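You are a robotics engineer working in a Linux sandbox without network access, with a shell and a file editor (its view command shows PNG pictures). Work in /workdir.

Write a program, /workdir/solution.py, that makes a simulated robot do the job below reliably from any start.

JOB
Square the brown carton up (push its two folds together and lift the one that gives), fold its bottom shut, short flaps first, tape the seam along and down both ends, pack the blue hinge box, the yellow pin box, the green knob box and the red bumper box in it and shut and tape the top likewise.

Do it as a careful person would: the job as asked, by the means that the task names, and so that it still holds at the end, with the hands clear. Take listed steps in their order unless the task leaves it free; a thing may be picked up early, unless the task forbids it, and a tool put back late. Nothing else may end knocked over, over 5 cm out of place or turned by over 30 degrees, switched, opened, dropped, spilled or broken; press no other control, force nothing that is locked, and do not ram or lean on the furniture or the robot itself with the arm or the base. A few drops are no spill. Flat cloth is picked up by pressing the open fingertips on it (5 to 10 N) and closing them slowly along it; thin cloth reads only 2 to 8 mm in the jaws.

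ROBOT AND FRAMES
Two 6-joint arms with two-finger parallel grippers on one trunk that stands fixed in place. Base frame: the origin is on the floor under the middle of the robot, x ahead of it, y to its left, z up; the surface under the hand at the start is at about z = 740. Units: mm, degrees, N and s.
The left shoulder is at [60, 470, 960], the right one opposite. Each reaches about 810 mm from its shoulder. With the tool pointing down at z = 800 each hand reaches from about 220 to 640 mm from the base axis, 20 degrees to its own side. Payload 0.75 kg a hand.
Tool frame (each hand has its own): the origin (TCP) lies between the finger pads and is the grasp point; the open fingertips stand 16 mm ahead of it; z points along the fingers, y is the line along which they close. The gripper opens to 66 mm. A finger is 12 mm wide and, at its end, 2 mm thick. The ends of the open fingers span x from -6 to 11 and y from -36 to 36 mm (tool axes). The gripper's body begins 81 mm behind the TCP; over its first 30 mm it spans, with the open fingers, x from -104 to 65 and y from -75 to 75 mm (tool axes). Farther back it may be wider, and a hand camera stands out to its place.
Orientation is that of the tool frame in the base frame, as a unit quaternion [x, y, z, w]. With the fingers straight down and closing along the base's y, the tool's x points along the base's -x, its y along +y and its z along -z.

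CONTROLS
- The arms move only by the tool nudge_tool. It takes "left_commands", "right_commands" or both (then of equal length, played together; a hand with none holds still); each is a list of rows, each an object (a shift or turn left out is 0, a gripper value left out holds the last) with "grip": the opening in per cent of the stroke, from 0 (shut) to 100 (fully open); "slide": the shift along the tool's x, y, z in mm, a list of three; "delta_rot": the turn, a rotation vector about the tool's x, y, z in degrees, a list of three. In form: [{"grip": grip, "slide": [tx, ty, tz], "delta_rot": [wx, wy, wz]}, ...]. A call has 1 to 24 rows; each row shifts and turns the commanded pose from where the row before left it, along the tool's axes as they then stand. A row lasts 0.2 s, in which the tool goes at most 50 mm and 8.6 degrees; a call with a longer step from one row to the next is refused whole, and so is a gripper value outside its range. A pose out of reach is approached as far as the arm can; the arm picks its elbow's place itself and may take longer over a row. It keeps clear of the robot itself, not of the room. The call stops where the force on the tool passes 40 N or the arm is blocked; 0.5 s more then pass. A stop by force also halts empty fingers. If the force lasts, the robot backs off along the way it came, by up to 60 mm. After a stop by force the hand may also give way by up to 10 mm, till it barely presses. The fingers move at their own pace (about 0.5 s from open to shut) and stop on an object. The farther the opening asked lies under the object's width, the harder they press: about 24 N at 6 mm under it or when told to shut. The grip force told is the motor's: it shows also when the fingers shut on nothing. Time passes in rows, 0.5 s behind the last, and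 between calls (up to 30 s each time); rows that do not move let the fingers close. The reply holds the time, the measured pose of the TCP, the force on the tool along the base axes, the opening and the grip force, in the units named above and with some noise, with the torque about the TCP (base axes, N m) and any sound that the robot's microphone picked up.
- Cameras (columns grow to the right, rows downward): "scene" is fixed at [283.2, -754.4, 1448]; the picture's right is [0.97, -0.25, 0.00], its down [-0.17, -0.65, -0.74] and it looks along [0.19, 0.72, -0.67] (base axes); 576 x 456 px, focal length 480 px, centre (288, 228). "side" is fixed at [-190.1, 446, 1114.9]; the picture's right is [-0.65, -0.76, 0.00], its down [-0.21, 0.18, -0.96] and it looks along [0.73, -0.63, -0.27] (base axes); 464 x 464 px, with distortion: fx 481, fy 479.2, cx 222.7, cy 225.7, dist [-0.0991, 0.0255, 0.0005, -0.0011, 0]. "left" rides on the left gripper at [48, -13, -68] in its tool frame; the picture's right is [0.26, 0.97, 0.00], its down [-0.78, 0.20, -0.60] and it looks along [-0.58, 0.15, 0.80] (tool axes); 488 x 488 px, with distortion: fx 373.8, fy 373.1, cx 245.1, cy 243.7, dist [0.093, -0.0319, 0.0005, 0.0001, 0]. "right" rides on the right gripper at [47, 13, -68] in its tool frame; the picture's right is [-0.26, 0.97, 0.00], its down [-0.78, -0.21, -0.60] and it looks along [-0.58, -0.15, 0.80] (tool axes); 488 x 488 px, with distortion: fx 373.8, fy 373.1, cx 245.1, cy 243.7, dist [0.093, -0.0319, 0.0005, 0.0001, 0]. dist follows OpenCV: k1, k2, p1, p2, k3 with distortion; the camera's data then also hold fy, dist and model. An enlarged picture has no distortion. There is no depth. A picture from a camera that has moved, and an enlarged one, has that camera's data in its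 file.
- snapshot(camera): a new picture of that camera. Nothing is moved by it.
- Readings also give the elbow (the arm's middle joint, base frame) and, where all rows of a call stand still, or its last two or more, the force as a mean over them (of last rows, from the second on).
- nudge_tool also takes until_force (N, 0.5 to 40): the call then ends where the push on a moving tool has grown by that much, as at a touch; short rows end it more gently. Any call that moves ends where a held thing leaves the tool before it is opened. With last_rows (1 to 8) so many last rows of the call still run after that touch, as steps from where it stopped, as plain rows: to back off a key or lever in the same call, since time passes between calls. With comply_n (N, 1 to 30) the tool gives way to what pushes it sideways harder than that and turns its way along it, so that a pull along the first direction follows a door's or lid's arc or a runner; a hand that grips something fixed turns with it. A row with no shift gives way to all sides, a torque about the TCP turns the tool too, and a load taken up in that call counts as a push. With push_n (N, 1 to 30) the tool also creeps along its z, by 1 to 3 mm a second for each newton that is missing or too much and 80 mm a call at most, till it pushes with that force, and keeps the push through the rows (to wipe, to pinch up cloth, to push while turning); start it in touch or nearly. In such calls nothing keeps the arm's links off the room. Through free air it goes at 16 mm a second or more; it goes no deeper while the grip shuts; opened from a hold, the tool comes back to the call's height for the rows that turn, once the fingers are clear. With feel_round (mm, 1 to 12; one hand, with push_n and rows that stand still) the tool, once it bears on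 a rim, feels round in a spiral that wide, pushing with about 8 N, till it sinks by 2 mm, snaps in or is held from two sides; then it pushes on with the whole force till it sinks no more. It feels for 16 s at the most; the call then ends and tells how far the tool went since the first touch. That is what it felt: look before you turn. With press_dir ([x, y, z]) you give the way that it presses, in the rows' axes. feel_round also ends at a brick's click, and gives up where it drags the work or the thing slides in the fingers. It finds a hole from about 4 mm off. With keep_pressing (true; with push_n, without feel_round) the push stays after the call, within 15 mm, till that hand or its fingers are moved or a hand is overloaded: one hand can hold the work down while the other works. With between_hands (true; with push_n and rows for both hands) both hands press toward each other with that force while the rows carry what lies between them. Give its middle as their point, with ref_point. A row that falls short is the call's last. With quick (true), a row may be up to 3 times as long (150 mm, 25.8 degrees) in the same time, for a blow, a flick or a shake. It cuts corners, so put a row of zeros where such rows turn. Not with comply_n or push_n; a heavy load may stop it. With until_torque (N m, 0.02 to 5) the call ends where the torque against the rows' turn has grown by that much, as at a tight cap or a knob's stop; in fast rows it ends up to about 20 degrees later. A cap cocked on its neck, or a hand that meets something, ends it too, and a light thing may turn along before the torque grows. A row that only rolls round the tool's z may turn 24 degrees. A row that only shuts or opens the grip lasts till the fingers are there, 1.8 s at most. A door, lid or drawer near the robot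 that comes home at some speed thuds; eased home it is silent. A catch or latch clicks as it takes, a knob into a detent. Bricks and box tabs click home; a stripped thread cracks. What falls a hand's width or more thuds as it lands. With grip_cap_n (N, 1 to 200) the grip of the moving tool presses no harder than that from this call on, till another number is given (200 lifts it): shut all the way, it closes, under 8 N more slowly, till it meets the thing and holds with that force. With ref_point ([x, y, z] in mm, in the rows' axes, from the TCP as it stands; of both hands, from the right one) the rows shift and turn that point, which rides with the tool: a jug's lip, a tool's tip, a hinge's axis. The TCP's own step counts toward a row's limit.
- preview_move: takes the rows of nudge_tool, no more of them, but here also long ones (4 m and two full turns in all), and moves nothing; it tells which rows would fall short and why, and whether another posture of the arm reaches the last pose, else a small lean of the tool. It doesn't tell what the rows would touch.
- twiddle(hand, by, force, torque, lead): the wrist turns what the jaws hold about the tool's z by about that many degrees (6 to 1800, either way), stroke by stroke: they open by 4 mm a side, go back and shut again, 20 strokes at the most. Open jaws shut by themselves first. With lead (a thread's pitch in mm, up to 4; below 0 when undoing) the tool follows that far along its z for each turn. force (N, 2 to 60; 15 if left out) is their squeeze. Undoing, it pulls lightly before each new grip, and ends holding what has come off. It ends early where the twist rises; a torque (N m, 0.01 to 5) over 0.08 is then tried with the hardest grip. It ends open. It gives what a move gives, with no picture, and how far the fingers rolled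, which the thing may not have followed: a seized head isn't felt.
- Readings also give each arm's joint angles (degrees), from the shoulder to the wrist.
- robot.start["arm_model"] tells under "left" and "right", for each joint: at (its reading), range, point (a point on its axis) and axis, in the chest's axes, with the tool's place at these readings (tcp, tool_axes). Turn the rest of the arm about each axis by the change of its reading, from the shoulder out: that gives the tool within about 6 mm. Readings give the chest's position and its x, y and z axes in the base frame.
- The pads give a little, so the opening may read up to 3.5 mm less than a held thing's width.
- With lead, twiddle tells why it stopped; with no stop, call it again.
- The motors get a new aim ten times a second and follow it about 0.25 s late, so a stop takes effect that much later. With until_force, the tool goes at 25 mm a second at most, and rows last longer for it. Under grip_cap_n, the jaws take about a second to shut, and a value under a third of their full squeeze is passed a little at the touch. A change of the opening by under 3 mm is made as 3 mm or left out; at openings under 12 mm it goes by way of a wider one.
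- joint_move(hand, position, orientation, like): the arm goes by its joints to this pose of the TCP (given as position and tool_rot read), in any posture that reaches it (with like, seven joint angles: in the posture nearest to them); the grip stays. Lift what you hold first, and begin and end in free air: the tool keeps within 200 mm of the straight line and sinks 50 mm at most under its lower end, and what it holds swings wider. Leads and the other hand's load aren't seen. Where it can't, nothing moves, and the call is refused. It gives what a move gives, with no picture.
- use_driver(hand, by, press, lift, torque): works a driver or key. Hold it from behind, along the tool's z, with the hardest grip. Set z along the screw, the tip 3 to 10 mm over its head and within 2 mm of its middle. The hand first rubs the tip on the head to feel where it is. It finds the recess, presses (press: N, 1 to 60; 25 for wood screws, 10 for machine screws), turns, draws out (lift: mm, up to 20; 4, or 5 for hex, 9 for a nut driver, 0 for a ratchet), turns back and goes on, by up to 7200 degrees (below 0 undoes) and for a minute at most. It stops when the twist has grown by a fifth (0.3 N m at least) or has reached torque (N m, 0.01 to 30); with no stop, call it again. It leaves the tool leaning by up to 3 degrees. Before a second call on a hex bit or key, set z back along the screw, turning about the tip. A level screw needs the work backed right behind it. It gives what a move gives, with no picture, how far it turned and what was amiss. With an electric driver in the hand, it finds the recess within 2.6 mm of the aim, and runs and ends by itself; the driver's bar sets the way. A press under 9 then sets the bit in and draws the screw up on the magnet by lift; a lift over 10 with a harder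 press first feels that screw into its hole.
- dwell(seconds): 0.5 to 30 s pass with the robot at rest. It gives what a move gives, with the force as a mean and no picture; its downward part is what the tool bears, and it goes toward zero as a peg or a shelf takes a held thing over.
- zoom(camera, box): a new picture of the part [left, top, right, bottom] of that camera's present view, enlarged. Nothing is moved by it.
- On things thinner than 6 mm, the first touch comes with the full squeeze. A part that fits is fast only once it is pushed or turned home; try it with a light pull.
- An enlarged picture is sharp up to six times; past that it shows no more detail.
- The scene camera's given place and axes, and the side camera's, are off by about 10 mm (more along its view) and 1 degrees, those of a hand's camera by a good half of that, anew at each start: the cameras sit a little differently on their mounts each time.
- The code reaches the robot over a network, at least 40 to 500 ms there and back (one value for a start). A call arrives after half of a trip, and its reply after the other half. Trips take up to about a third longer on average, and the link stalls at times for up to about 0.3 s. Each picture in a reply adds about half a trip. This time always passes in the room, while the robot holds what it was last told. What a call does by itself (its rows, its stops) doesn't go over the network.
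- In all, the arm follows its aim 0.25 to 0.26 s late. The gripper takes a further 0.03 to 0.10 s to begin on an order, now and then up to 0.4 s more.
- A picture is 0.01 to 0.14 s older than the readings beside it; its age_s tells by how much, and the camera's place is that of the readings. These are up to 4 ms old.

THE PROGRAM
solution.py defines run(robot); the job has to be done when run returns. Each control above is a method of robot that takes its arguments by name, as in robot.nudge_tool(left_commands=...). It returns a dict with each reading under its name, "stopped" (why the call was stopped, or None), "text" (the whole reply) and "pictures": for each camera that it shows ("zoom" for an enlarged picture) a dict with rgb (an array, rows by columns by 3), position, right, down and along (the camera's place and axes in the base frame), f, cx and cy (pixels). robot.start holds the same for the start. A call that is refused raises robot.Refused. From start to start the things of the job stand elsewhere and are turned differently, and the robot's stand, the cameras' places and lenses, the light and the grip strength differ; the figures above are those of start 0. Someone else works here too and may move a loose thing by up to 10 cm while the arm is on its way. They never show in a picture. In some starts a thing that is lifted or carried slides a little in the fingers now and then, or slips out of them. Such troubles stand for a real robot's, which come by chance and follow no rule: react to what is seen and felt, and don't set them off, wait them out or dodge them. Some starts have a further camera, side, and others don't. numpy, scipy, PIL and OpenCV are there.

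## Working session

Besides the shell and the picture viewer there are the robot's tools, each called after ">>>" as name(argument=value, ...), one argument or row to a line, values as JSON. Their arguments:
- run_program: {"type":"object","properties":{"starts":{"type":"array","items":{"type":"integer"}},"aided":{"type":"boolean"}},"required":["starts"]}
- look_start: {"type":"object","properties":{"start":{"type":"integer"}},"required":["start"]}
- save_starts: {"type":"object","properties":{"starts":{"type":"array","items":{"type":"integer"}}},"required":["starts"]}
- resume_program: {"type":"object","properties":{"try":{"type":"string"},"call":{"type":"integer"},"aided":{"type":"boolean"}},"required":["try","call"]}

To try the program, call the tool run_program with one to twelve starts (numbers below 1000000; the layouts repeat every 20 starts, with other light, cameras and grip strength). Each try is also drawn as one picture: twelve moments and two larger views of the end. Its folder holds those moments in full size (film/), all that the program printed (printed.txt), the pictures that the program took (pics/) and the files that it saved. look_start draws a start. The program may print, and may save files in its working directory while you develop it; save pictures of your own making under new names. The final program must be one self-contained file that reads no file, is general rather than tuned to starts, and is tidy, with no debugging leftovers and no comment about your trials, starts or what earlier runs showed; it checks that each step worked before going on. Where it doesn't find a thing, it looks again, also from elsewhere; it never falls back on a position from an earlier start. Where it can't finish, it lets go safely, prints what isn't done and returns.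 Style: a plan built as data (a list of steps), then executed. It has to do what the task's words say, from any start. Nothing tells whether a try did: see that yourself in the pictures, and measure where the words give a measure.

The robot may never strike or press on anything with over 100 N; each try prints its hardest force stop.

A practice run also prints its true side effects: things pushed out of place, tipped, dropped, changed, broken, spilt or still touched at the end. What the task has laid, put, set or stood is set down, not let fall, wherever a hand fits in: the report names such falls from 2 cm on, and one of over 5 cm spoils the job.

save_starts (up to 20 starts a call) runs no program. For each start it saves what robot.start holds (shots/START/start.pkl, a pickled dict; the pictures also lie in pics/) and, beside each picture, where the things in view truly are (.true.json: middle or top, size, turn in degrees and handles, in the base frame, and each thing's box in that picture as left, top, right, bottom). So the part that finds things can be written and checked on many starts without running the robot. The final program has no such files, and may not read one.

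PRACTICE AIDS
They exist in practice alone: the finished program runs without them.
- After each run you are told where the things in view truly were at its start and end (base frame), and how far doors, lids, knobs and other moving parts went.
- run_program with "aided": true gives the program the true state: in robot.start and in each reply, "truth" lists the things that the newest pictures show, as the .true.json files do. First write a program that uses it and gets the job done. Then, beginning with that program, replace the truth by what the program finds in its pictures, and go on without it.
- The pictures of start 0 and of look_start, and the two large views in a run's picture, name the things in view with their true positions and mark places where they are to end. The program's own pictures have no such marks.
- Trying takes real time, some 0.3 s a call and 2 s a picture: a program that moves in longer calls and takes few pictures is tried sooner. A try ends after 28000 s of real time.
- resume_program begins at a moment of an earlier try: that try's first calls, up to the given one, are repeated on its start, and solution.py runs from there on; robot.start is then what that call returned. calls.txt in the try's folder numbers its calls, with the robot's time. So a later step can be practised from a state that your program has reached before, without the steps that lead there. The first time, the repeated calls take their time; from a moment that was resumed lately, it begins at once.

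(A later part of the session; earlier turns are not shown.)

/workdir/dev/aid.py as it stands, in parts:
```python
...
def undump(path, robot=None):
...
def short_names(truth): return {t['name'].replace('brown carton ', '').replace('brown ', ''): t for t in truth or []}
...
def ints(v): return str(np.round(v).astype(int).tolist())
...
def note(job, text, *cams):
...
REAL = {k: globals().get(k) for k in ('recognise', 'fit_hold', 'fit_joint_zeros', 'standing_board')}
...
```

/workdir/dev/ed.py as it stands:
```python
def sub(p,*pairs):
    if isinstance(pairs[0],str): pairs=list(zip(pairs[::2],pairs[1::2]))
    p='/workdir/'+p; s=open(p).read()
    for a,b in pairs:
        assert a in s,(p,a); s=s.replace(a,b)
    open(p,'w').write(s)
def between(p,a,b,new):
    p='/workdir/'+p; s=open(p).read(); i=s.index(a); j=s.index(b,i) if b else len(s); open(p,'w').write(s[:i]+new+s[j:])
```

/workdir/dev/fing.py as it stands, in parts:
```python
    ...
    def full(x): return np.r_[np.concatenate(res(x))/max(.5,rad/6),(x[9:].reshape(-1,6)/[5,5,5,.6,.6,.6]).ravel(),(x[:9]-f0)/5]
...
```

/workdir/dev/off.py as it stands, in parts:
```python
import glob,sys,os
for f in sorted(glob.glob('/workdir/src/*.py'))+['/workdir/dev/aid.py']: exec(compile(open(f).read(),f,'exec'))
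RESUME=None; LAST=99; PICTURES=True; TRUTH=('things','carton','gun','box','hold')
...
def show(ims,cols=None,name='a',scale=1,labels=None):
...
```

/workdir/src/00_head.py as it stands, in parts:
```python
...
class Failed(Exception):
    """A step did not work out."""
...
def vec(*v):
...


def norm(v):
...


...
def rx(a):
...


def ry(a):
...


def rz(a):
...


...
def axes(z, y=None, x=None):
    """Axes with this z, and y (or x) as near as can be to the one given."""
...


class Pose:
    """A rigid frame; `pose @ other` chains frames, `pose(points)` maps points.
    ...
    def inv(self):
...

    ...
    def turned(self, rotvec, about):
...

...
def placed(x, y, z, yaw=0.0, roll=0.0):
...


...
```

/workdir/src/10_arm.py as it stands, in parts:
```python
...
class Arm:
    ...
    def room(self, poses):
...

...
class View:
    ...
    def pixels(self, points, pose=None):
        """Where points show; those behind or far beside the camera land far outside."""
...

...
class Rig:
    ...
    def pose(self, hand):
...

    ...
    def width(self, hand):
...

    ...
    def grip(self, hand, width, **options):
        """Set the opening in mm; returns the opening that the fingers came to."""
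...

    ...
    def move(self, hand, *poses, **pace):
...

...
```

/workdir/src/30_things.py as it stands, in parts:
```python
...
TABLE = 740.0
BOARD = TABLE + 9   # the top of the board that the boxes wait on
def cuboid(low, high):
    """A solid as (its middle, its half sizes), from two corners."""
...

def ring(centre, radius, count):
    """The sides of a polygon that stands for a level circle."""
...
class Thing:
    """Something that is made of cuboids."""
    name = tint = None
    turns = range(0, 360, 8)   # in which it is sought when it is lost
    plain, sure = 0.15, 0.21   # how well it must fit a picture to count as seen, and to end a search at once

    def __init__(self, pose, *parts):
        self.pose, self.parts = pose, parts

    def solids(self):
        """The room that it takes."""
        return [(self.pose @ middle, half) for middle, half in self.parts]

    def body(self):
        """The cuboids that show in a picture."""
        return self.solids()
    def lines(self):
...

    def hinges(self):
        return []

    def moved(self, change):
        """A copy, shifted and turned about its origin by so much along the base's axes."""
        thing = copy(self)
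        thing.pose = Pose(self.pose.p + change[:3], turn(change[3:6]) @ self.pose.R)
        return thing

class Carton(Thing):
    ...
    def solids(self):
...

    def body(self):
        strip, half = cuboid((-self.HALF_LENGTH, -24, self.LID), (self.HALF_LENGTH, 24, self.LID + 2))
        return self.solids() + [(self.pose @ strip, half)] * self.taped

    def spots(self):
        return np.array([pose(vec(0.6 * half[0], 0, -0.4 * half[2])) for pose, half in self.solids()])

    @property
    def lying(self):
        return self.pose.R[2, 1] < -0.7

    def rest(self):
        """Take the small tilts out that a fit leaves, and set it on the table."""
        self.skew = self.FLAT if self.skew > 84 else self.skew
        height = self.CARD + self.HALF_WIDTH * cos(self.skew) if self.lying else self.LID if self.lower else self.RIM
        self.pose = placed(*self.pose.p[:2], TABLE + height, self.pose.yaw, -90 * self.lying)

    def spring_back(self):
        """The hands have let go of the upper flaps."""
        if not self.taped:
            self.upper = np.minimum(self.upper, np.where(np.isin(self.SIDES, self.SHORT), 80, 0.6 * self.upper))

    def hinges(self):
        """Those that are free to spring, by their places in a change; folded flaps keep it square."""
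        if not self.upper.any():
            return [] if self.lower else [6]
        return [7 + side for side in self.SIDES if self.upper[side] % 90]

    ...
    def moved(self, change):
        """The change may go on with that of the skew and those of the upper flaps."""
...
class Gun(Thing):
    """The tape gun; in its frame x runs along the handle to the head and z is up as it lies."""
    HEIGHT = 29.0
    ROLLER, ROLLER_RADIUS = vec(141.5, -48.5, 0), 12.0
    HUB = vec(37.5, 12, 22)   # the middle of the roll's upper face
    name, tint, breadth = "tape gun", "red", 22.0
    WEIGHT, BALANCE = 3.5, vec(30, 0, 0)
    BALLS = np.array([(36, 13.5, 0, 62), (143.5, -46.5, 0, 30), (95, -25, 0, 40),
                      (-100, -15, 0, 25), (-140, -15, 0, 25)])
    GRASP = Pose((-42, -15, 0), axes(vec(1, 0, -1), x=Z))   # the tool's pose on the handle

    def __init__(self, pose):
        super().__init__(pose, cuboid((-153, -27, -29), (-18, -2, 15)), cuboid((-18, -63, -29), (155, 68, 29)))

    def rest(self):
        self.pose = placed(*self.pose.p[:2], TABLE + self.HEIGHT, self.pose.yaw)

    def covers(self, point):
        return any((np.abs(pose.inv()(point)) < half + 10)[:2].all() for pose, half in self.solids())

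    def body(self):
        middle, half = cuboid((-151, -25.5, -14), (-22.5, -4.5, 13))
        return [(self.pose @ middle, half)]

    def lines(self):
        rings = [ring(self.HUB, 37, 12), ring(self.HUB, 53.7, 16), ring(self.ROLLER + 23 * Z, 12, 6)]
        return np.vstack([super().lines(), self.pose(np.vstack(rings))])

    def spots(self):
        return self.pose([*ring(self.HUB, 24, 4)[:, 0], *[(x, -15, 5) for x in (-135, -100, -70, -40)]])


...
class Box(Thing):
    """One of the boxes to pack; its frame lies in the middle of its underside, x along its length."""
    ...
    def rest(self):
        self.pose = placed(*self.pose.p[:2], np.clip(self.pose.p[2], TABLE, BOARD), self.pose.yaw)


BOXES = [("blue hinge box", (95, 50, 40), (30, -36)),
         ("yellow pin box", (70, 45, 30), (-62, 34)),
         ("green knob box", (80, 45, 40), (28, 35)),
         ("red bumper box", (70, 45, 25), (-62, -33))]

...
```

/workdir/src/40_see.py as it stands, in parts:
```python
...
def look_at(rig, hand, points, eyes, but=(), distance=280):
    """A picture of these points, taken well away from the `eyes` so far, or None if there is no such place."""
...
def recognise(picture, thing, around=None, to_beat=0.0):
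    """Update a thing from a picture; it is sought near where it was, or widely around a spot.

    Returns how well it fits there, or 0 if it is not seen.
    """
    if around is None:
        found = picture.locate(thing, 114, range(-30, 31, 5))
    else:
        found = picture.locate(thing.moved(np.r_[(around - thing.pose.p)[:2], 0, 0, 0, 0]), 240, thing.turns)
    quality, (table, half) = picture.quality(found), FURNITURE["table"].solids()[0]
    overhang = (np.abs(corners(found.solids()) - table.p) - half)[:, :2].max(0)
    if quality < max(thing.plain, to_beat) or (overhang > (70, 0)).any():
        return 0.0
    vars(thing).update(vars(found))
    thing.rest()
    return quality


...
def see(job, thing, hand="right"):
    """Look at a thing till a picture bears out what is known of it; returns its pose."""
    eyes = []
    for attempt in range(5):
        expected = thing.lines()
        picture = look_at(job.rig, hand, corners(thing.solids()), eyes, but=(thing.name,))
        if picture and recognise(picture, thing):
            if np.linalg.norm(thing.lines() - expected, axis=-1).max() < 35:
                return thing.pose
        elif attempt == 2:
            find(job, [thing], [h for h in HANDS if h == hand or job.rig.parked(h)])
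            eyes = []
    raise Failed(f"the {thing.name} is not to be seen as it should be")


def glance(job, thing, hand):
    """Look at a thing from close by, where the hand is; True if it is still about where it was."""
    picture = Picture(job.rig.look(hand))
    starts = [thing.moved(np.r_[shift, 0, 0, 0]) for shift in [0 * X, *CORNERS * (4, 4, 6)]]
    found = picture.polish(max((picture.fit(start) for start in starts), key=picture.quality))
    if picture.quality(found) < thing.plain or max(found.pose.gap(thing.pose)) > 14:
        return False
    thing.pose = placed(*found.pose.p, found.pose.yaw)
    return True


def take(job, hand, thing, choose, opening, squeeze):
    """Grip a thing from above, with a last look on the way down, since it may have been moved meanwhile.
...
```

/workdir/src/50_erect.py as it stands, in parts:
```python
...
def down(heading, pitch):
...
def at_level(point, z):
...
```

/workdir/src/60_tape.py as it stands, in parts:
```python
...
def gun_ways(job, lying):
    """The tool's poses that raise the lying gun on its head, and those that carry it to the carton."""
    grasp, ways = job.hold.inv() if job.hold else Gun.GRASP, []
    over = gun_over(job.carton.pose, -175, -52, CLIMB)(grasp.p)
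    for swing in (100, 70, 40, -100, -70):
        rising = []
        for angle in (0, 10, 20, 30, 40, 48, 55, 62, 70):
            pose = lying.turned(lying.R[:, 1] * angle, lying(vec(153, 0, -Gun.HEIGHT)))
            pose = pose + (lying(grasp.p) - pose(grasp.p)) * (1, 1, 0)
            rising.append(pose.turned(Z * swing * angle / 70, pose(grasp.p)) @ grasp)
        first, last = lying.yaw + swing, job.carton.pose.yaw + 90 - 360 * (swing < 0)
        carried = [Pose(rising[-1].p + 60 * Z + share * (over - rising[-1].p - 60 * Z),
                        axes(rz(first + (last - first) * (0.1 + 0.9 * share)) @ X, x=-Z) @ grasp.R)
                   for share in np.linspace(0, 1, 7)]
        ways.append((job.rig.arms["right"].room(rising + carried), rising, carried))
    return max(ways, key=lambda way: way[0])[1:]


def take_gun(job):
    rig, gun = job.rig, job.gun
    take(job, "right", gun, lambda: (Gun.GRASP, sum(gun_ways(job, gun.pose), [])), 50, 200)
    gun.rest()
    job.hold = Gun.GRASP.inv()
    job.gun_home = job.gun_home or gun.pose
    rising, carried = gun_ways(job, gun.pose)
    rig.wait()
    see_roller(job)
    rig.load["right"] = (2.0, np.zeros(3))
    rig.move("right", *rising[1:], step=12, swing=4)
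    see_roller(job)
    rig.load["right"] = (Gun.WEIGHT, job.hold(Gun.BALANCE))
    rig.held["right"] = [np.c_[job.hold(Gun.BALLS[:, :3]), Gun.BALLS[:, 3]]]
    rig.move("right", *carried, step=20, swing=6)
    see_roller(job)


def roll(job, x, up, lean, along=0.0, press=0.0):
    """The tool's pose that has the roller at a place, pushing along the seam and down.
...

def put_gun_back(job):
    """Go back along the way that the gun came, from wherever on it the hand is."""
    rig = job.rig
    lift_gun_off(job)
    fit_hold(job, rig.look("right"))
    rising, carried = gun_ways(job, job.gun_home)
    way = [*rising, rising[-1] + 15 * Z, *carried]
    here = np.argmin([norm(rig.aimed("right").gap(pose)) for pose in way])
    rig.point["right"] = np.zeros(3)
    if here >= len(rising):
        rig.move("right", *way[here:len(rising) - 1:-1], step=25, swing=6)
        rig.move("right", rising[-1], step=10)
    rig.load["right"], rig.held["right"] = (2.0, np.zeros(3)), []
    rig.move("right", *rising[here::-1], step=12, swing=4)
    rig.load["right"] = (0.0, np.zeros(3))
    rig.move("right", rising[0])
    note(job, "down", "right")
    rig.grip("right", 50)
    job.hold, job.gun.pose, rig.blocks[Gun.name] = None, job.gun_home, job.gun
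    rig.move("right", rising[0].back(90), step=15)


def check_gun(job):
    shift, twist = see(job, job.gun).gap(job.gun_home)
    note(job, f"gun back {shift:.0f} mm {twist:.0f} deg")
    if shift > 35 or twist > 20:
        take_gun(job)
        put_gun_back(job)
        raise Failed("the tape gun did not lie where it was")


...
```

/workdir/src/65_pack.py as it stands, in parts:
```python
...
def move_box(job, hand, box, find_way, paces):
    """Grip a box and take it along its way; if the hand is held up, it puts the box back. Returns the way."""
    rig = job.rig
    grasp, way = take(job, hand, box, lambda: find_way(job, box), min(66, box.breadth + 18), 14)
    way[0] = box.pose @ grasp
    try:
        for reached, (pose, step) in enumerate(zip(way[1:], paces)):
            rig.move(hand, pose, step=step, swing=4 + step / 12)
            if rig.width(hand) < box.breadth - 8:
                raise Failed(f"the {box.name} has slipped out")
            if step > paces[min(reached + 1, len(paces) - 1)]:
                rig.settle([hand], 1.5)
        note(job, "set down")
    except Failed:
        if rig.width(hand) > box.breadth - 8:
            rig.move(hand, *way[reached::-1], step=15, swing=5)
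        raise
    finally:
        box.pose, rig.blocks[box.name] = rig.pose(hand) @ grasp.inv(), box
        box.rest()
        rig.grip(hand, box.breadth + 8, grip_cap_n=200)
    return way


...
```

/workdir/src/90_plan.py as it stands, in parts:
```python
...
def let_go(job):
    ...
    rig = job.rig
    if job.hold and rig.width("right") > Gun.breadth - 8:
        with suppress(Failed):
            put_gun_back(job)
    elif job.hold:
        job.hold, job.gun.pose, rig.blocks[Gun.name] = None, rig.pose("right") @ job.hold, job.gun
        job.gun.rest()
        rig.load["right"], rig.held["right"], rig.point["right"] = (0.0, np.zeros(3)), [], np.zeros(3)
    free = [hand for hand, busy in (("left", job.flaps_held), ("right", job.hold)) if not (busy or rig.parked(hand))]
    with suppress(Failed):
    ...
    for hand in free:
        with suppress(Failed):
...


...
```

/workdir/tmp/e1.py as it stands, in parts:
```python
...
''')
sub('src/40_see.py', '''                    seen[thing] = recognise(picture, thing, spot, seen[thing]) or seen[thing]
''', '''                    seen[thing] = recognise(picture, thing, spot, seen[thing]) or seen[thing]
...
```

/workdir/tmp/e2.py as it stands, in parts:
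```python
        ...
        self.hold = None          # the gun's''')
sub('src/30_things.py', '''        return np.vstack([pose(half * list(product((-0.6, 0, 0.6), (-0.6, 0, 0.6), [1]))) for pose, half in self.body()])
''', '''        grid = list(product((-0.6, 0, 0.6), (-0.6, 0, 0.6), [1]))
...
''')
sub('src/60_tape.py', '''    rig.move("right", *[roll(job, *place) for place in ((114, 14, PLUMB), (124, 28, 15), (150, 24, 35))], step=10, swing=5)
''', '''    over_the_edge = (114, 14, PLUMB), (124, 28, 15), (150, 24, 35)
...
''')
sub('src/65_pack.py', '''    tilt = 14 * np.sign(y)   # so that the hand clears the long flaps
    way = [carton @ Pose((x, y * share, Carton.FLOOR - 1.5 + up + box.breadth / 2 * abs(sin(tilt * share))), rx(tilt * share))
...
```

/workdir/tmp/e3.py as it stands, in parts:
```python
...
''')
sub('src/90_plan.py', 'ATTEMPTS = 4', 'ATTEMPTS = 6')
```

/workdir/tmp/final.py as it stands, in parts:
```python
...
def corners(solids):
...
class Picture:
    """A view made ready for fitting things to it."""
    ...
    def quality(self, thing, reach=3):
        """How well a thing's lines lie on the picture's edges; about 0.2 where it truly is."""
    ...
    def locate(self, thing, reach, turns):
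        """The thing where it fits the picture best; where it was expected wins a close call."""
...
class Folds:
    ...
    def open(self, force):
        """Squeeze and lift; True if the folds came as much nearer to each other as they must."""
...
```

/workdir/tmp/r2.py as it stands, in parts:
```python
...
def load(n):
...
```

View /workdir/tmp/a.png

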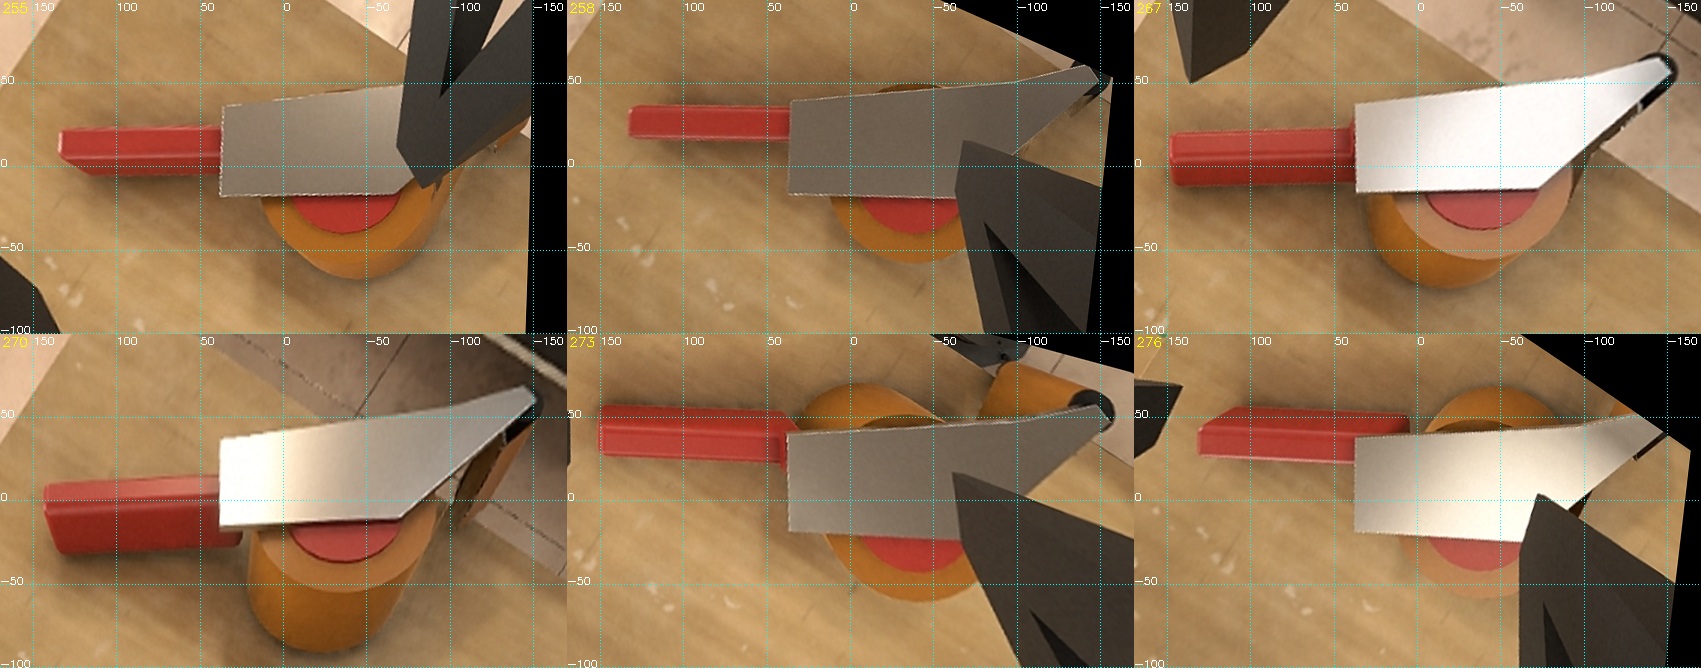

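```bash
cd /workdir && rm -rf old/src15 && cp -r src old/src15 && cat > tmp/e.py <<'EOF'
import sys; sys.path.insert(0, '/workdir/dev')
from ed import sub
sub('src/30_things.py',
'''and to end a search at once

''', '''and to end a search at once
    fallen = False             # it has slipped out of the fingers, so it may lie on another side

''',
'''    def hinges(self):
        return []

''', '''    def hinges(self):
        return []

    def sides(self):
        """The ways in which it may lie, the likeliest first."""
        return [self, self.tumbled()] if self.fallen else [self]

''',
'''    GRASP = Pose((-42, -15, 0), axes(vec(1, 0, -1), x=Z))   # the tool's pose on the handle
''', '''    GRASP = Pose((-42, -15, 0), axes(vec(1, 0, -1), x=Z))   # the tool's pose on the handle
    NOSE, BUTT = vec(153, 0, -HEIGHT), vec(-110, -15, 0)    # what it is tilted up on, and hung from
    PLATE = np.c_[[(-36, -39), (102, -50), (145, -58), (151, -49), (72, 17), (-36, 17)], np.full(6, -HEIGHT)]
''',
'''    def rest(self):
        self.pose = placed(*self.pose.p[:2], TABLE + self.HEIGHT, self.pose.yaw)
''', '''    @property
    def flipped(self):
        return self.pose.R[2, 2] < 0

    def rest(self):
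        tilt = ry(-4) @ rx(180) if self.flipped else np.eye(3)
        self.pose = Pose(at_level(self.pose.p, TABLE + self.HEIGHT), rz(self.pose.yaw) @ tilt)

    def tumbled(self):
        gun = self.moved(np.r_[0, 0, 0, 180 * self.pose.R[:, 0]])
        gun.rest()
        return gun
''',
'''        middle, half = cuboid((-151, -25.5, -14), (-22.5, -4.5, 13))
''', '''        middle, half = cuboid((-151, -25.5, -14), (-40 if self.flipped else -22.5, -4.5, 13))
''',
'''        rings = [ring(self.HUB, 37, 12), ring(self.HUB, 53.7, 16), ring(self.ROLLER + 23 * Z, 12, 6)]
        return np.vstack([super().lines(), self.pose(np.vstack(rings))])

    def spots(self):
        return self.pose([*ring(self.HUB, 24, 4)[:, 0], *[(x, -15, 5) for x in (-135, -100, -70, -40)]])
''', '''        head = [ring(self.HUB, 37, 12), ring(self.HUB, 53.7, 16), ring(self.ROLLER + 23 * Z, 12, 6)]
        if self.flipped:
            head = [ring(self.HUB - 47 * Z, 37, 12)[1:5], ring(self.HUB - 47 * Z, 53.7, 16)[1:7],
                    np.stack([self.PLATE, np.roll(self.PLATE, 1, 0)], 1)]
        return np.vstack([super().lines(), self.pose(np.vstack(head))])

    def spots(self):
        hub = ring(self.HUB - 47 * Z, 28, 12)[2:5] if self.flipped else ring(self.HUB, 24, 4)
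        return self.pose([*hub[:, 0], *[(x, -15, 5) for x in (-135, -100, -70, -40)]])

    def spread(self):
        return vec(10, 10, 2.5, 2, 2, 5) if self.flipped else super().spread()
''',
'''        self.pose = placed(*self.pose.p[:2], np.clip(self.pose.p[2], TABLE, BOARD), self.pose.yaw)
''', '''        self.pose = placed(*self.pose.p[:2], np.clip(self.pose.p[2], TABLE, BOARD), self.pose.yaw)

    def tumbled(self):
        box = Box(self.name, self.size[[0, 2, 1]], self.seat)
        box.pose = self.pose
        return box
''')
sub('src/40_see.py',
'''        found = picture.locate(thing, 114, range(-30, 31, 5))
    else:
        found = picture.locate(thing.moved(np.r_[(around - thing.pose.p)[:2], 0, 0, 0, 0]), 240, thing.turns)
''', '''        fits = [picture.locate(side, 114, range(-30, 31, 5)) for side in thing.sides()]
    else:
        shift = np.r_[(around - thing.pose.p)[:2], 0, 0, 0, 0]
        fits = [picture.locate(side.moved(shift), 240, thing.turns) for side in thing.sides()]
    found = max(fits, key=lambda fit: picture.quality(fit) + 0.02 * (fit is fits[0]))
''',
'''        expected = thing.lines()
        picture = look_at(job.rig, hand, corners(thing.solids()), eyes, but=(thing.name,))
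''', '''        expected = corners(thing.solids())
        picture = look_at(job.rig, hand, expected, eyes, but=(thing.name,))
''',
'np.linalg.norm(thing.lines() - expected, axis=-1).max() < 35', 'np.linalg.norm(corners(thing.solids()) - expected, axis=-1).max() < 35',
'    thing.pose = placed(*found.pose.p, found.pose.yaw)\n', '    thing.pose = Pose(found.pose.p, rz(found.pose.yaw - thing.pose.yaw) @ thing.pose.R)\n')
sub('src/65_pack.py', '''            rig.move(hand, *way[reached::-1], step=15, swing=5)
        raise
''', '''            rig.move(hand, *way[reached::-1], step=15, swing=5)
        else:
            box.fallen = True
        raise
''')
sub('src/60_tape.py', 'lying(vec(153, 0, -Gun.HEIGHT)))', 'lying(Gun.NOSE))',
'''def take_gun(job):
    rig, gun = job.rig, job.gun
''', '''def turning_way(job):
    """The grasp on a gun that lies upside down, and the tool's poses that turn it over, about into its place.

    The gun pivots between the pads: it comes to hang aslant, is swung past the vertical and is laid down on its nose.
    """
    gun, ways = job.gun.pose, []
    for camera, askew, around in product((1, -1), (0, 25, -25), (0, 360)):
        home = job.gun_home.turned(askew * Z, job.gun_home(Gun.BUTT))
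        first = Pose(gun(Gun.BUTT) + 3 * Z, axes(-Z, x=camera * gun.R[:, 0]))
        laying = [Pose(home.turned(home.R[:, 1] * angle, home(Gun.NOSE))(Gun.BUTT - 6 * X + 3 * Z),
                       axes(down(home.R[:, 0], 90 - 0.65 * angle), x=-camera * home.R[:, 0]))
                  for angle in range(70, -1, -10)]
        swing = (home.yaw + 180 - gun.yaw) % 360 - around
        hanging = [Pose(at_level(first.p + share * (laying[0].p - first.p), TABLE + 300), rz(share * swing) @ first.R)
                   for share in np.linspace(0, 1, 7)]
        way = [*hanging, Pose(hanging[-1].p, laying[0].R), *laying]
        merit = min(10, job.rig.arms["right"].room([first, *way])) - abs(askew) / 10 - abs(swing) / 100
        ways.append((merit, gun.inv() @ first, way))
    return max(ways, key=lambda way: way[0])[1:]


def turn_gun_over(job):
    rig, gun = job.rig, job.gun
    _, way = take(job, "right", gun, lambda: turning_way(job), 50, 200)
    try:
        rig.move("right", *way, step=12, swing=4)
        gun.pose = job.gun_home
    finally:
        rig.blocks[gun.name] = gun
    note(job, "turned", "right")
    rig.grip("right", 50)
    rig.move("right", way[-1] + 90 * Z, step=15)
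    see(job, gun)
    if gun.flipped:
        raise Failed("the tape gun still lies upside down")


def take_gun(job):
    rig, gun = job.rig, job.gun
    if gun.fallen:
        see(job, gun)
    if gun.flipped:
        turn_gun_over(job)
''',
'def put_gun_back(job):\n    """Go back', 'def lay_gun_down(job):\n    """Go back',
'''def check_gun(job):
''', '''def put_gun_back(job):
    """If the gun slips out of the fingers, it is taken to lie under them till it is seen."""
    rig, gun = job.rig, job.gun
    for _ in range(4):
        if job.hold and abs(rig.width("right") - Gun.breadth) > 8:
            gun.pose, gun.fallen, rig.blocks[Gun.name] = rig.pose("right") @ job.hold, True, gun
            gun.rest()
            job.hold, rig.held["right"] = None, []
            rig.load["right"], rig.point["right"] = (0.0, np.zeros(3)), np.zeros(3)
        if not job.hold:
            return
        with suppress(Failed):
            lay_gun_down(job)
    raise Failed("the tape gun cannot be laid down")


def check_gun(job):
''')
sub('src/90_plan.py', '''    if job.hold and rig.width("right") > Gun.breadth - 8:
        with suppress(Failed):
            put_gun_back(job)
    elif job.hold:
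        job.hold, job.gun.pose, rig.blocks[Gun.name] = None, rig.pose("right") @ job.hold, job.gun
        job.gun.rest()
        rig.load["right"], rig.held["right"], rig.point["right"] = (0.0, np.zeros(3)), [], np.zeros(3)
''', '''    with suppress(Failed):
        put_gun_back(job)
''')
EOF
python3 tmp/e.py && grep -n "def at_level" -A3 src/*.py && cat > tmp/r6.py <<'EOF'
exec(open('/workdir/dev/off.py').read())
ims = []; labels = []
def draw(v, h):
    im = v.rgb.copy()
    for a, b in v.pixels(h.lines()): cv2.line(im, tuple(a.round().astype(int)), tuple(b.round().astype(int)), (0, 255, 255), 1, cv2.LINE_AA)
    return im
for f in sorted(glob.glob('/workdir/runs/106_start374/see_*_fallen.pk')):
    d = undump(f); v = d['view']; t = short_names(d['truth']).get('red tape gun'); P = Picture(v)
    g = Gun(placed(430, -570, 769, 20)); g.fallen = True; t0 = time.time()
    q = REAL['recognise'](P, g, vec(450, -560, 740))
    print(f[-13:-10], f'q{q:.3f}', g.flipped, ints(g.pose.p), f'{g.pose.yaw:.0f}', t and (t['centre'], t['yaw']), f'{time.time() - t0:.1f}s'); ims.append(draw(v, g))
show(ims, 4, scale=.85)
for f in sorted(glob.glob('/workdir/runs/104_start*/see_*_tape.pk'))[::5]:
    d = undump(f); P = Picture(d['view']); g = d['thing']; a = d['around']
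    if a is not None: continue
    print('%.2f/%.2f' % tuple(P.quality(P.locate(s, 114, range(-30, 31, 5))) for s in (g, g.tumbled())), end=' ')
EOF
python3 tmp/r6.py
```

```text
src/50_erect.py:15:def at_level(point, z):
src/50_erect.py-16-    return vec(point[0], point[1], z)
src/50_erect.py-17-
src/50_erect.py-18-
255 q0.000 False [430, -570, 769] 20 ([367.0, -611.0, 768.0], 124.0) 1.8s
258 q0.192 True [364, -618, 769] 123 ([368.0, -612.0, 767.0], 124.0) 1.6s
261 q0.221 True [359, -614, 769] 124 None 1.7s
264 q0.229 True [357, -618, 769] 123 None 1.6s
267 q0.240 True [358, -618, 769] 121 ([364.0, -616.0, 768.0], 123.0) 1.7s
270 q0.235 True [356, -619, 769] 121 ([363.0, -616.0, 768.0], 123.0) 1.8s
273 q0.223 True [357, -620, 769] 123 ([362.0, -618.0, 768.0], 123.0) 1.8s
276 q0.205 True [359, -622, 769] 123 ([363.0, -618.0, 767.0], 123.0) 1.8s
0.31/0.11 0.32/0.10 0.30/0.10 0.30/0.11 0.32/0.11 0.31/0.12 0.28/0.09 
```

```bash
cd /workdir && ls && wc -l src/* && cat dev/b.sh && cat dev/final.sh && cat tmp/p4.py
```

```text
cal
dev
final_v1.py
final_v2.py
old
pics
runs
shots
solution.py
src
start0
tmp
   157 src/00_head.py
   448 src/10_arm.py
   153 src/20_calib.py
   247 src/30_things.py
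   188 src/35_fit.py
   185 src/40_see.py
   315 src/50_erect.py
   200 src/55_shut.py
   293 src/60_tape.py
    95 src/65_pack.py
   118 src/90_plan.py
  2399 total
#!/bin/bash
# dev/b.sh "RESUME=..;LAST=..;TRUTH=.." [extra files]  -> solution.py (dev build)
cd /workdir; S="$1"; shift
{ cat src/*.py dev/aid.py "$@"; echo "RESUME=None; LAST=99; PICTURES=True; TRUTH=('things','carton','gun','box','hold')"; echo "$S"; } > solution.py
python3 -m pyflakes solution.py 2>/dev/null | grep -v "redefinition\|imported but" | head; python3 -c "compile(open('solution.py').read(),'s','exec')"
#!/bin/bash
# dev/final.sh [out] -> the self-contained program
cd /workdir; OUT=${1:-solution.py}
cat src/*.py | grep -v '^\s*\(if .*: \)\?note(\|folds.job = job' > $OUT
python3 -m pyflakes $OUT; python3 -c "compile(open('$OUT').read(),'s','exec')"; wc -l $OUT
def adopt(robot):
    job, _ = undump('/workdir/runs/104_start374/11.ck', robot); JOB[:] = [job]; rig = job.rig
    rig.reply = robot.start
    for h in HANDS: rig.take_over(h)
    return job
def run(robot):
    job = adopt(robot); rig = job.rig
    print(robot.start['stopped'], rig.width('right'), rig.pose('right').p, things(job).get('red tape gun'))
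    rig.wait(2); t = things(job).get('red tape gun'); print(t)
    job.hold = None; rig.load["right"], rig.held["right"], rig.point["right"] = (0.0, np.zeros(3)), [], np.zeros(3)
    job.gun.pose = placed(404, -635, 769, 95); rig.blocks[Gun.name] = job.gun
    rig.grip('right', 66); rig.back_off('right'); eyes = []
    for i in range(8):
        p = look_at(rig, 'right', corners(job.gun.solids()), eyes, but=(Gun.name,))
        if p: record(job, 'fallen', p.view)
    print(things(job).get('red tape gun'))
```

```bash
cd /workdir && cat src/60_tape.py
```

```text
# ---------------------------------------------------------------- taping

TAIL = 45.0   # how far the tape goes down each end
CLIMB, PLUMB, DESCENT = -12.0, 10.0, 60.0   # the gun's lean on the first end, on the seam and on the last end


def gun_over(carton, x, up, lean):
    """The gun's pose with its roller over the seam's line, so far above the shut end."""
    R = ry(lean) @ np.column_stack([-Z, -X, Y])
    return carton @ Pose(vec(x, 0, Carton.LID + up) - R @ Gun.ROLLER, R)


def gun_ways(job, lying):
    """The tool's poses that raise the lying gun on its head, and those that carry it to the carton."""
    grasp, ways = job.hold.inv() if job.hold else Gun.GRASP, []
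    over = gun_over(job.carton.pose, -175, -52, CLIMB)(grasp.p)
    for swing in (100, 70, 40, -100, -70):
        rising = []
        for angle in (0, 10, 20, 30, 40, 48, 55, 62, 70):
            pose = lying.turned(lying.R[:, 1] * angle, lying(Gun.NOSE))
            pose = pose + (lying(grasp.p) - pose(grasp.p)) * (1, 1, 0)
            rising.append(pose.turned(Z * swing * angle / 70, pose(grasp.p)) @ grasp)
        first, last = lying.yaw + swing, job.carton.pose.yaw + 90 - 360 * (swing < 0)
        carried = [Pose(rising[-1].p + 60 * Z + share * (over - rising[-1].p - 60 * Z),
                        axes(rz(first + (last - first) * (0.1 + 0.9 * share)) @ X, x=-Z) @ grasp.R)
                   for share in np.linspace(0, 1, 7)]
        ways.append((job.rig.arms["right"].room(rising + carried), rising, carried))
    return max(ways, key=lambda way: way[0])[1:]


def turning_way(job):
    """The grasp on a gun that lies upside down, and the tool's poses that turn it over, about into its place.

    The gun pivots between the pads: it comes to hang aslant, is swung past the vertical and is laid down on its nose.
    """
    gun, ways = job.gun.pose, []
    for camera, askew, around in product((1, -1), (0, 25, -25), (0, 360)):
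        home = job.gun_home.turned(askew * Z, job.gun_home(Gun.BUTT))
        first = Pose(gun(Gun.BUTT) + 3 * Z, axes(-Z, x=camera * gun.R[:, 0]))
        laying = [Pose(home.turned(home.R[:, 1] * angle, home(Gun.NOSE))(Gun.BUTT - 6 * X + 3 * Z),
                       axes(down(home.R[:, 0], 90 - 0.65 * angle), x=-camera * home.R[:, 0]))
                  for angle in range(70, -1, -10)]
        swing = (home.yaw + 180 - gun.yaw) % 360 - around
        hanging = [Pose(at_level(first.p + share * (laying[0].p - first.p), TABLE + 300), rz(share * swing) @ first.R)
                   for share in np.linspace(0, 1, 7)]
        way = [*hanging, Pose(hanging[-1].p, laying[0].R), *laying]
        merit = min(10, job.rig.arms["right"].room([first, *way])) - abs(askew) / 10 - abs(swing) / 100
        ways.append((merit, gun.inv() @ first, way))
    return max(ways, key=lambda way: way[0])[1:]


def turn_gun_over(job):
    rig, gun = job.rig, job.gun
    _, way = take(job, "right", gun, lambda: turning_way(job), 50, 200)
    try:
        rig.move("right", *way, step=12, swing=4)
        gun.pose = job.gun_home
    finally:
        rig.blocks[gun.name] = gun
    note(job, "turned", "right")
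    rig.grip("right", 50)
    rig.move("right", way[-1] + 90 * Z, step=15)
    see(job, gun)
    if gun.flipped:
        raise Failed("the tape gun still lies upside down")


def take_gun(job):
    rig, gun = job.rig, job.gun
    if gun.fallen:
        see(job, gun)
    if gun.flipped:
        turn_gun_over(job)
    take(job, "right", gun, lambda: (Gun.GRASP, sum(gun_ways(job, gun.pose), [])), 50, 200)
    gun.rest()
    job.hold = Gun.GRASP.inv()
    job.gun_home = job.gun_home or gun.pose
    rising, carried = gun_ways(job, gun.pose)
    rig.wait()
    see_roller(job)
    rig.load["right"] = (2.0, np.zeros(3))
    rig.move("right", *rising[1:], step=12, swing=4)
    see_roller(job)
    rig.load["right"] = (Gun.WEIGHT, job.hold(Gun.BALANCE))
    rig.held["right"] = [np.c_[job.hold(Gun.BALLS[:, :3]), Gun.BALLS[:, 3]]]
    rig.move("right", *carried, step=20, swing=6)
    see_roller(job)


def roll(job, x, up, lean, along=0.0, press=0.0):
    """The tool's pose that has the roller at a place, pushing along the seam and down.

    The gun twists between the soft pads, so the hand turns past it by as much.
    """
    pose = job.carton.pose
    gun, force = gun_over(pose, x, up, lean), pose.R @ vec(along, 0, -press)
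    tool = gun @ job.hold.inv()
    job.rig.point["right"] = job.hold(Gun.ROLLER)
    torque = np.cross(gun(Gun.ROLLER) - tool.p, force) + np.cross(gun(Gun.BALANCE) - tool.p, Gun.WEIGHT * Z)
    return tool.turned(gun.R[:, 2] * (torque @ gun.R[:, 2]) / 120, tool.p).pushing(force)


def pin(pose, up=0.0, force=0.0, along=0.0):
    """The left hand's shut fingers on the far flap, out of the gun's way."""
    tool = fingertip(vec(80, -66, Carton.LID + up), down(rz(-55) @ -X, 30), Z)
    return (pose @ tool).pushing(pose.R @ vec(along, 0, -force))


def unrolling(rig):
    """Whether tape was heard to come off the roll, without tearing."""
    sounds = rig.heard()
    return "rip" in sounds and "snap" not in sounds


def tape_first_end(job):
    """Roll up the right end wall."""
    rig, carton, wall = job.rig, job.carton, -Carton.END - Gun.ROLLER_RADIUS
    holding = rig.aimed("left").pushing(-24 * Z)
    for force in (5.5, 7.5, 9):
        rig.move("right", roll(job, wall - 15, -TAIL, CLIMB), step=8)
        rig.settle(["right"], 1.5)
        rig.heard()
        rig.move_both({"right": [roll(job, wall, -TAIL, CLIMB), roll(job, wall, -TAIL, CLIMB, force)],
                       "left": [holding, holding.pushing(holding.force - 3 * carton.pose.R[:, 0])]}, step=3)
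        rig.move("right", roll(job, wall, 10 - TAIL, CLIMB, force), step=5)
        x, _, up = see_roller(job)
        taken = "rip" in rig.heard()
        if taken:
            rig.move("right", roll(job, wall, 8 - TAIL - up, CLIMB, force), step=6)
            rig.heard()
            note(job, "wall top", "right")
        carton.pose = carton.pose @ Pose(max(0, x - wall) * X)   # it may slide under the push
        if taken:
            break
        rig.move_both({"right": [roll(job, wall - 15, 10 - TAIL, CLIMB)], "left": [holding]}, step=8)
    else:
        raise Failed("the tape does not take on the first end")
    way = ((-138, 4, CLIMB), (-139, 25, CLIMB), (-130, 35, 0), (-112, 30, PLUMB))
    rig.move_both({"right": [roll(job, *place) for place in way], "left": [holding] * 4}, step=8)


def roll_along(job, x):
    job.rig.move("right", roll(job, x, Gun.ROLLER_RADIUS, PLUMB, 0.5, 9), step=8)
    return norm((see_roller(job) - (x, 0, Gun.ROLLER_RADIUS)) / (20, 25, 9)) < 1


def tape_seam(job):
    """Roll along the seam; once the tape holds the flaps, the left hand makes way."""
    rig, pose = job.rig, job.carton.pose
    for x in (-112, -102):
        rig.move("right", roll(job, x, 30, PLUMB), step=8)
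        see_roller(job)
        rig.move("right", roll(job, x, 24, PLUMB))
        rig.settle(["right"], 1.5)
        rig.move("right", roll(job, x, Gun.ROLLER_RADIUS, PLUMB), step=4)
        if roll_along(job, x + 2):
            break
        rig.move("right", roll(job, -139, 10, PLUMB), roll(job, -139, 30, PLUMB), step=8)
    if not (roll_along(job, -45) and unrolling(rig)):
        raise Failed("the tape does not take on the seam")
    holding, job.flaps_held = rig.aimed("left"), False
    rig.move("left", holding.pushing(0 * Z), holding + 25 * Z, step=8)
    note(job, "left off", "left")
    rig.grip("left", 0)
    rig.travel("left", pin(pose, 30), pin(pose))
    rig.move("left", pin(pose, 5), pin(pose), pin(pose, force=14), step=6)
    if not all(roll_along(job, x) and unrolling(rig) for x in (30, 112)):
        raise Failed("the roller leaves the seam")
    note(job, "rolled", "left")


def tape_last_end(job):
    """Roll down the left end wall and tilt the blade into the tape."""
    rig, carton, pose = job.rig, job.carton, job.carton.pose
    over_the_edge = (114, 14, PLUMB), (124, 28, 15), (150, 24, 35)
    rig.move("right", *[roll(job, *place) for place in over_the_edge], step=10, swing=5)
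    aim = -16
    for _ in range(3):
        rig.move("right", roll(job, 158, aim, DESCENT), step=10, swing=5)
        rig.settle(["right"], 10, tries=2)
        up = see_roller(job)[2]
        if up < -4:
            break
        aim -= up + 10
    rig.move_both({"right": [roll(job, 130, aim, DESCENT), roll(job, 130, aim, DESCENT, -5.5)],
                   "left": [pin(pose, force=18), pin(pose, force=22, along=3)]}, step=4)
    for _ in range(3):
        x, _, up = see_roller(job)
        if x < Carton.END:
            raise Failed("the roller has missed the last end")
        if up < 4 - TAIL:
            break
        aim -= up + TAIL
        rig.move("right", roll(job, 130, aim, DESCENT, -5.5), step=6)
    if not unrolling(rig):
        raise Failed("the tape does not take on the last end")
    carton.pose = pose @ Pose((x - Carton.END - Gun.ROLLER_RADIUS) * X)
    for x, lean in ((138, 32), (138, 24), (134, 20)):
        rig.move("right", roll(job, x, -TAIL, lean, -4), step=6, swing=3)
        note(job, "cut", "right")
        if "snap" in rig.heard():
            break
    else:
        raise Failed("the blade does not cut the tape")
    rig.move_both({"right": [roll(job, 146, -TAIL, 30), roll(job, 180, 8 - TAIL, 25), roll(job, 180, 40, 10)],
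                   "left": [pin(pose, force=12)] * 3}, step=15)
    rig.move("left", pin(pose), pin(pose, 40), step=10)
    carton.taped = True
    rig.park("left")


def lift_gun_off(job):
    """If the gun is at the carton, take it back over the top to the right end."""
    gun = job.carton.pose.inv() @ job.rig.aimed("right") @ job.hold
    (x, y, up), lean = gun(Gun.ROLLER) - Carton.LID * Z, atan2(-gun.R[0, 0], -gun.R[2, 0])
    if abs(x) > 195 or abs(y) > 50:
        return
    way = [(-175, max(up, -TAIL), CLIMB)] if x < -130 else [(x, 50, lean), (min(x, 100), 50, 0), (-175, 50, CLIMB)]
    if x > 130 and up < 30:
        way[:1] = [(180, up + 8, lean), (180, 40, 10)]
    job.rig.move("right", *[roll(job, *place) for place in way], step=25)


def lay_gun_down(job):
    """Go back along the way that the gun came, from wherever on it the hand is."""
    rig = job.rig
    lift_gun_off(job)
    fit_hold(job, rig.look("right"))
    rising, carried = gun_ways(job, job.gun_home)
    way = [*rising, rising[-1] + 15 * Z, *carried]
    here = np.argmin([norm(rig.aimed("right").gap(pose)) for pose in way])
    rig.point["right"] = np.zeros(3)
    if here >= len(rising):
        rig.move("right", *way[here:len(rising) - 1:-1], step=25, swing=6)
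        rig.move("right", rising[-1], step=10)
    rig.load["right"], rig.held["right"] = (2.0, np.zeros(3)), []
    rig.move("right", *rising[here::-1], step=12, swing=4)
    rig.load["right"] = (0.0, np.zeros(3))
    rig.move("right", rising[0])
    note(job, "down", "right")
    rig.grip("right", 50)
    job.hold, job.gun.pose, rig.blocks[Gun.name] = None, job.gun_home, job.gun
    rig.move("right", rising[0].back(90), step=15)


def put_gun_back(job):
    """If the gun slips out of the fingers, it is taken to lie under them till it is seen."""
    rig, gun = job.rig, job.gun
    for _ in range(4):
        if job.hold and abs(rig.width("right") - Gun.breadth) > 8:
            gun.pose, gun.fallen, rig.blocks[Gun.name] = rig.pose("right") @ job.hold, True, gun
            gun.rest()
            job.hold, rig.held["right"] = None, []
            rig.load["right"], rig.point["right"] = (0.0, np.zeros(3)), np.zeros(3)
        if not job.hold:
            return
        with suppress(Failed):
            lay_gun_down(job)
    raise Failed("the tape gun cannot be laid down")


def check_gun(job):
    shift, twist = see(job, job.gun).gap(job.gun_home)
    note(job, f"gun back {shift:.0f} mm {twist:.0f} deg")
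    if shift > 35 or twist > 20:
        take_gun(job)
        put_gun_back(job)
        raise Failed("the tape gun did not lie where it was")


def tape_shows(picture, carton, points):
    """Whether most of these points of the seam's line are redder than the card on both sides."""
    middle, *sides = [picture.redness(carton.pose(points + y * Y)) for y in (0, 40, -40)]
    return (middle > np.max(sides, 0) + 0.08).mean() > 0.7


def check_tape(job):
    """Look at both ends; the tape has to show along the seam and down each of them."""
    carton = job.carton
    for hand in ("right", "left"):
        end = SIDE[hand] * (Carton.END - 0.7)
        seam = np.linspace((0, 0, Carton.LID), (0.9 * end, 0, Carton.LID), 8)
        tail = np.linspace((end, 0, Carton.LID - 12), (end, 0, Carton.LID - 32), 5)
        eyes = []
        for _ in range(3):
            picture = look_at(job.rig, hand, carton.pose(np.vstack([seam[::2], tail])), eyes, distance=380)
            if picture and recognise(picture, carton) and all(tape_shows(picture, carton, p) for p in (seam, tail)):
                break
        else:
            raise Failed(f"the tape does not show at the {hand} end")
    job.rig.park("left")
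```

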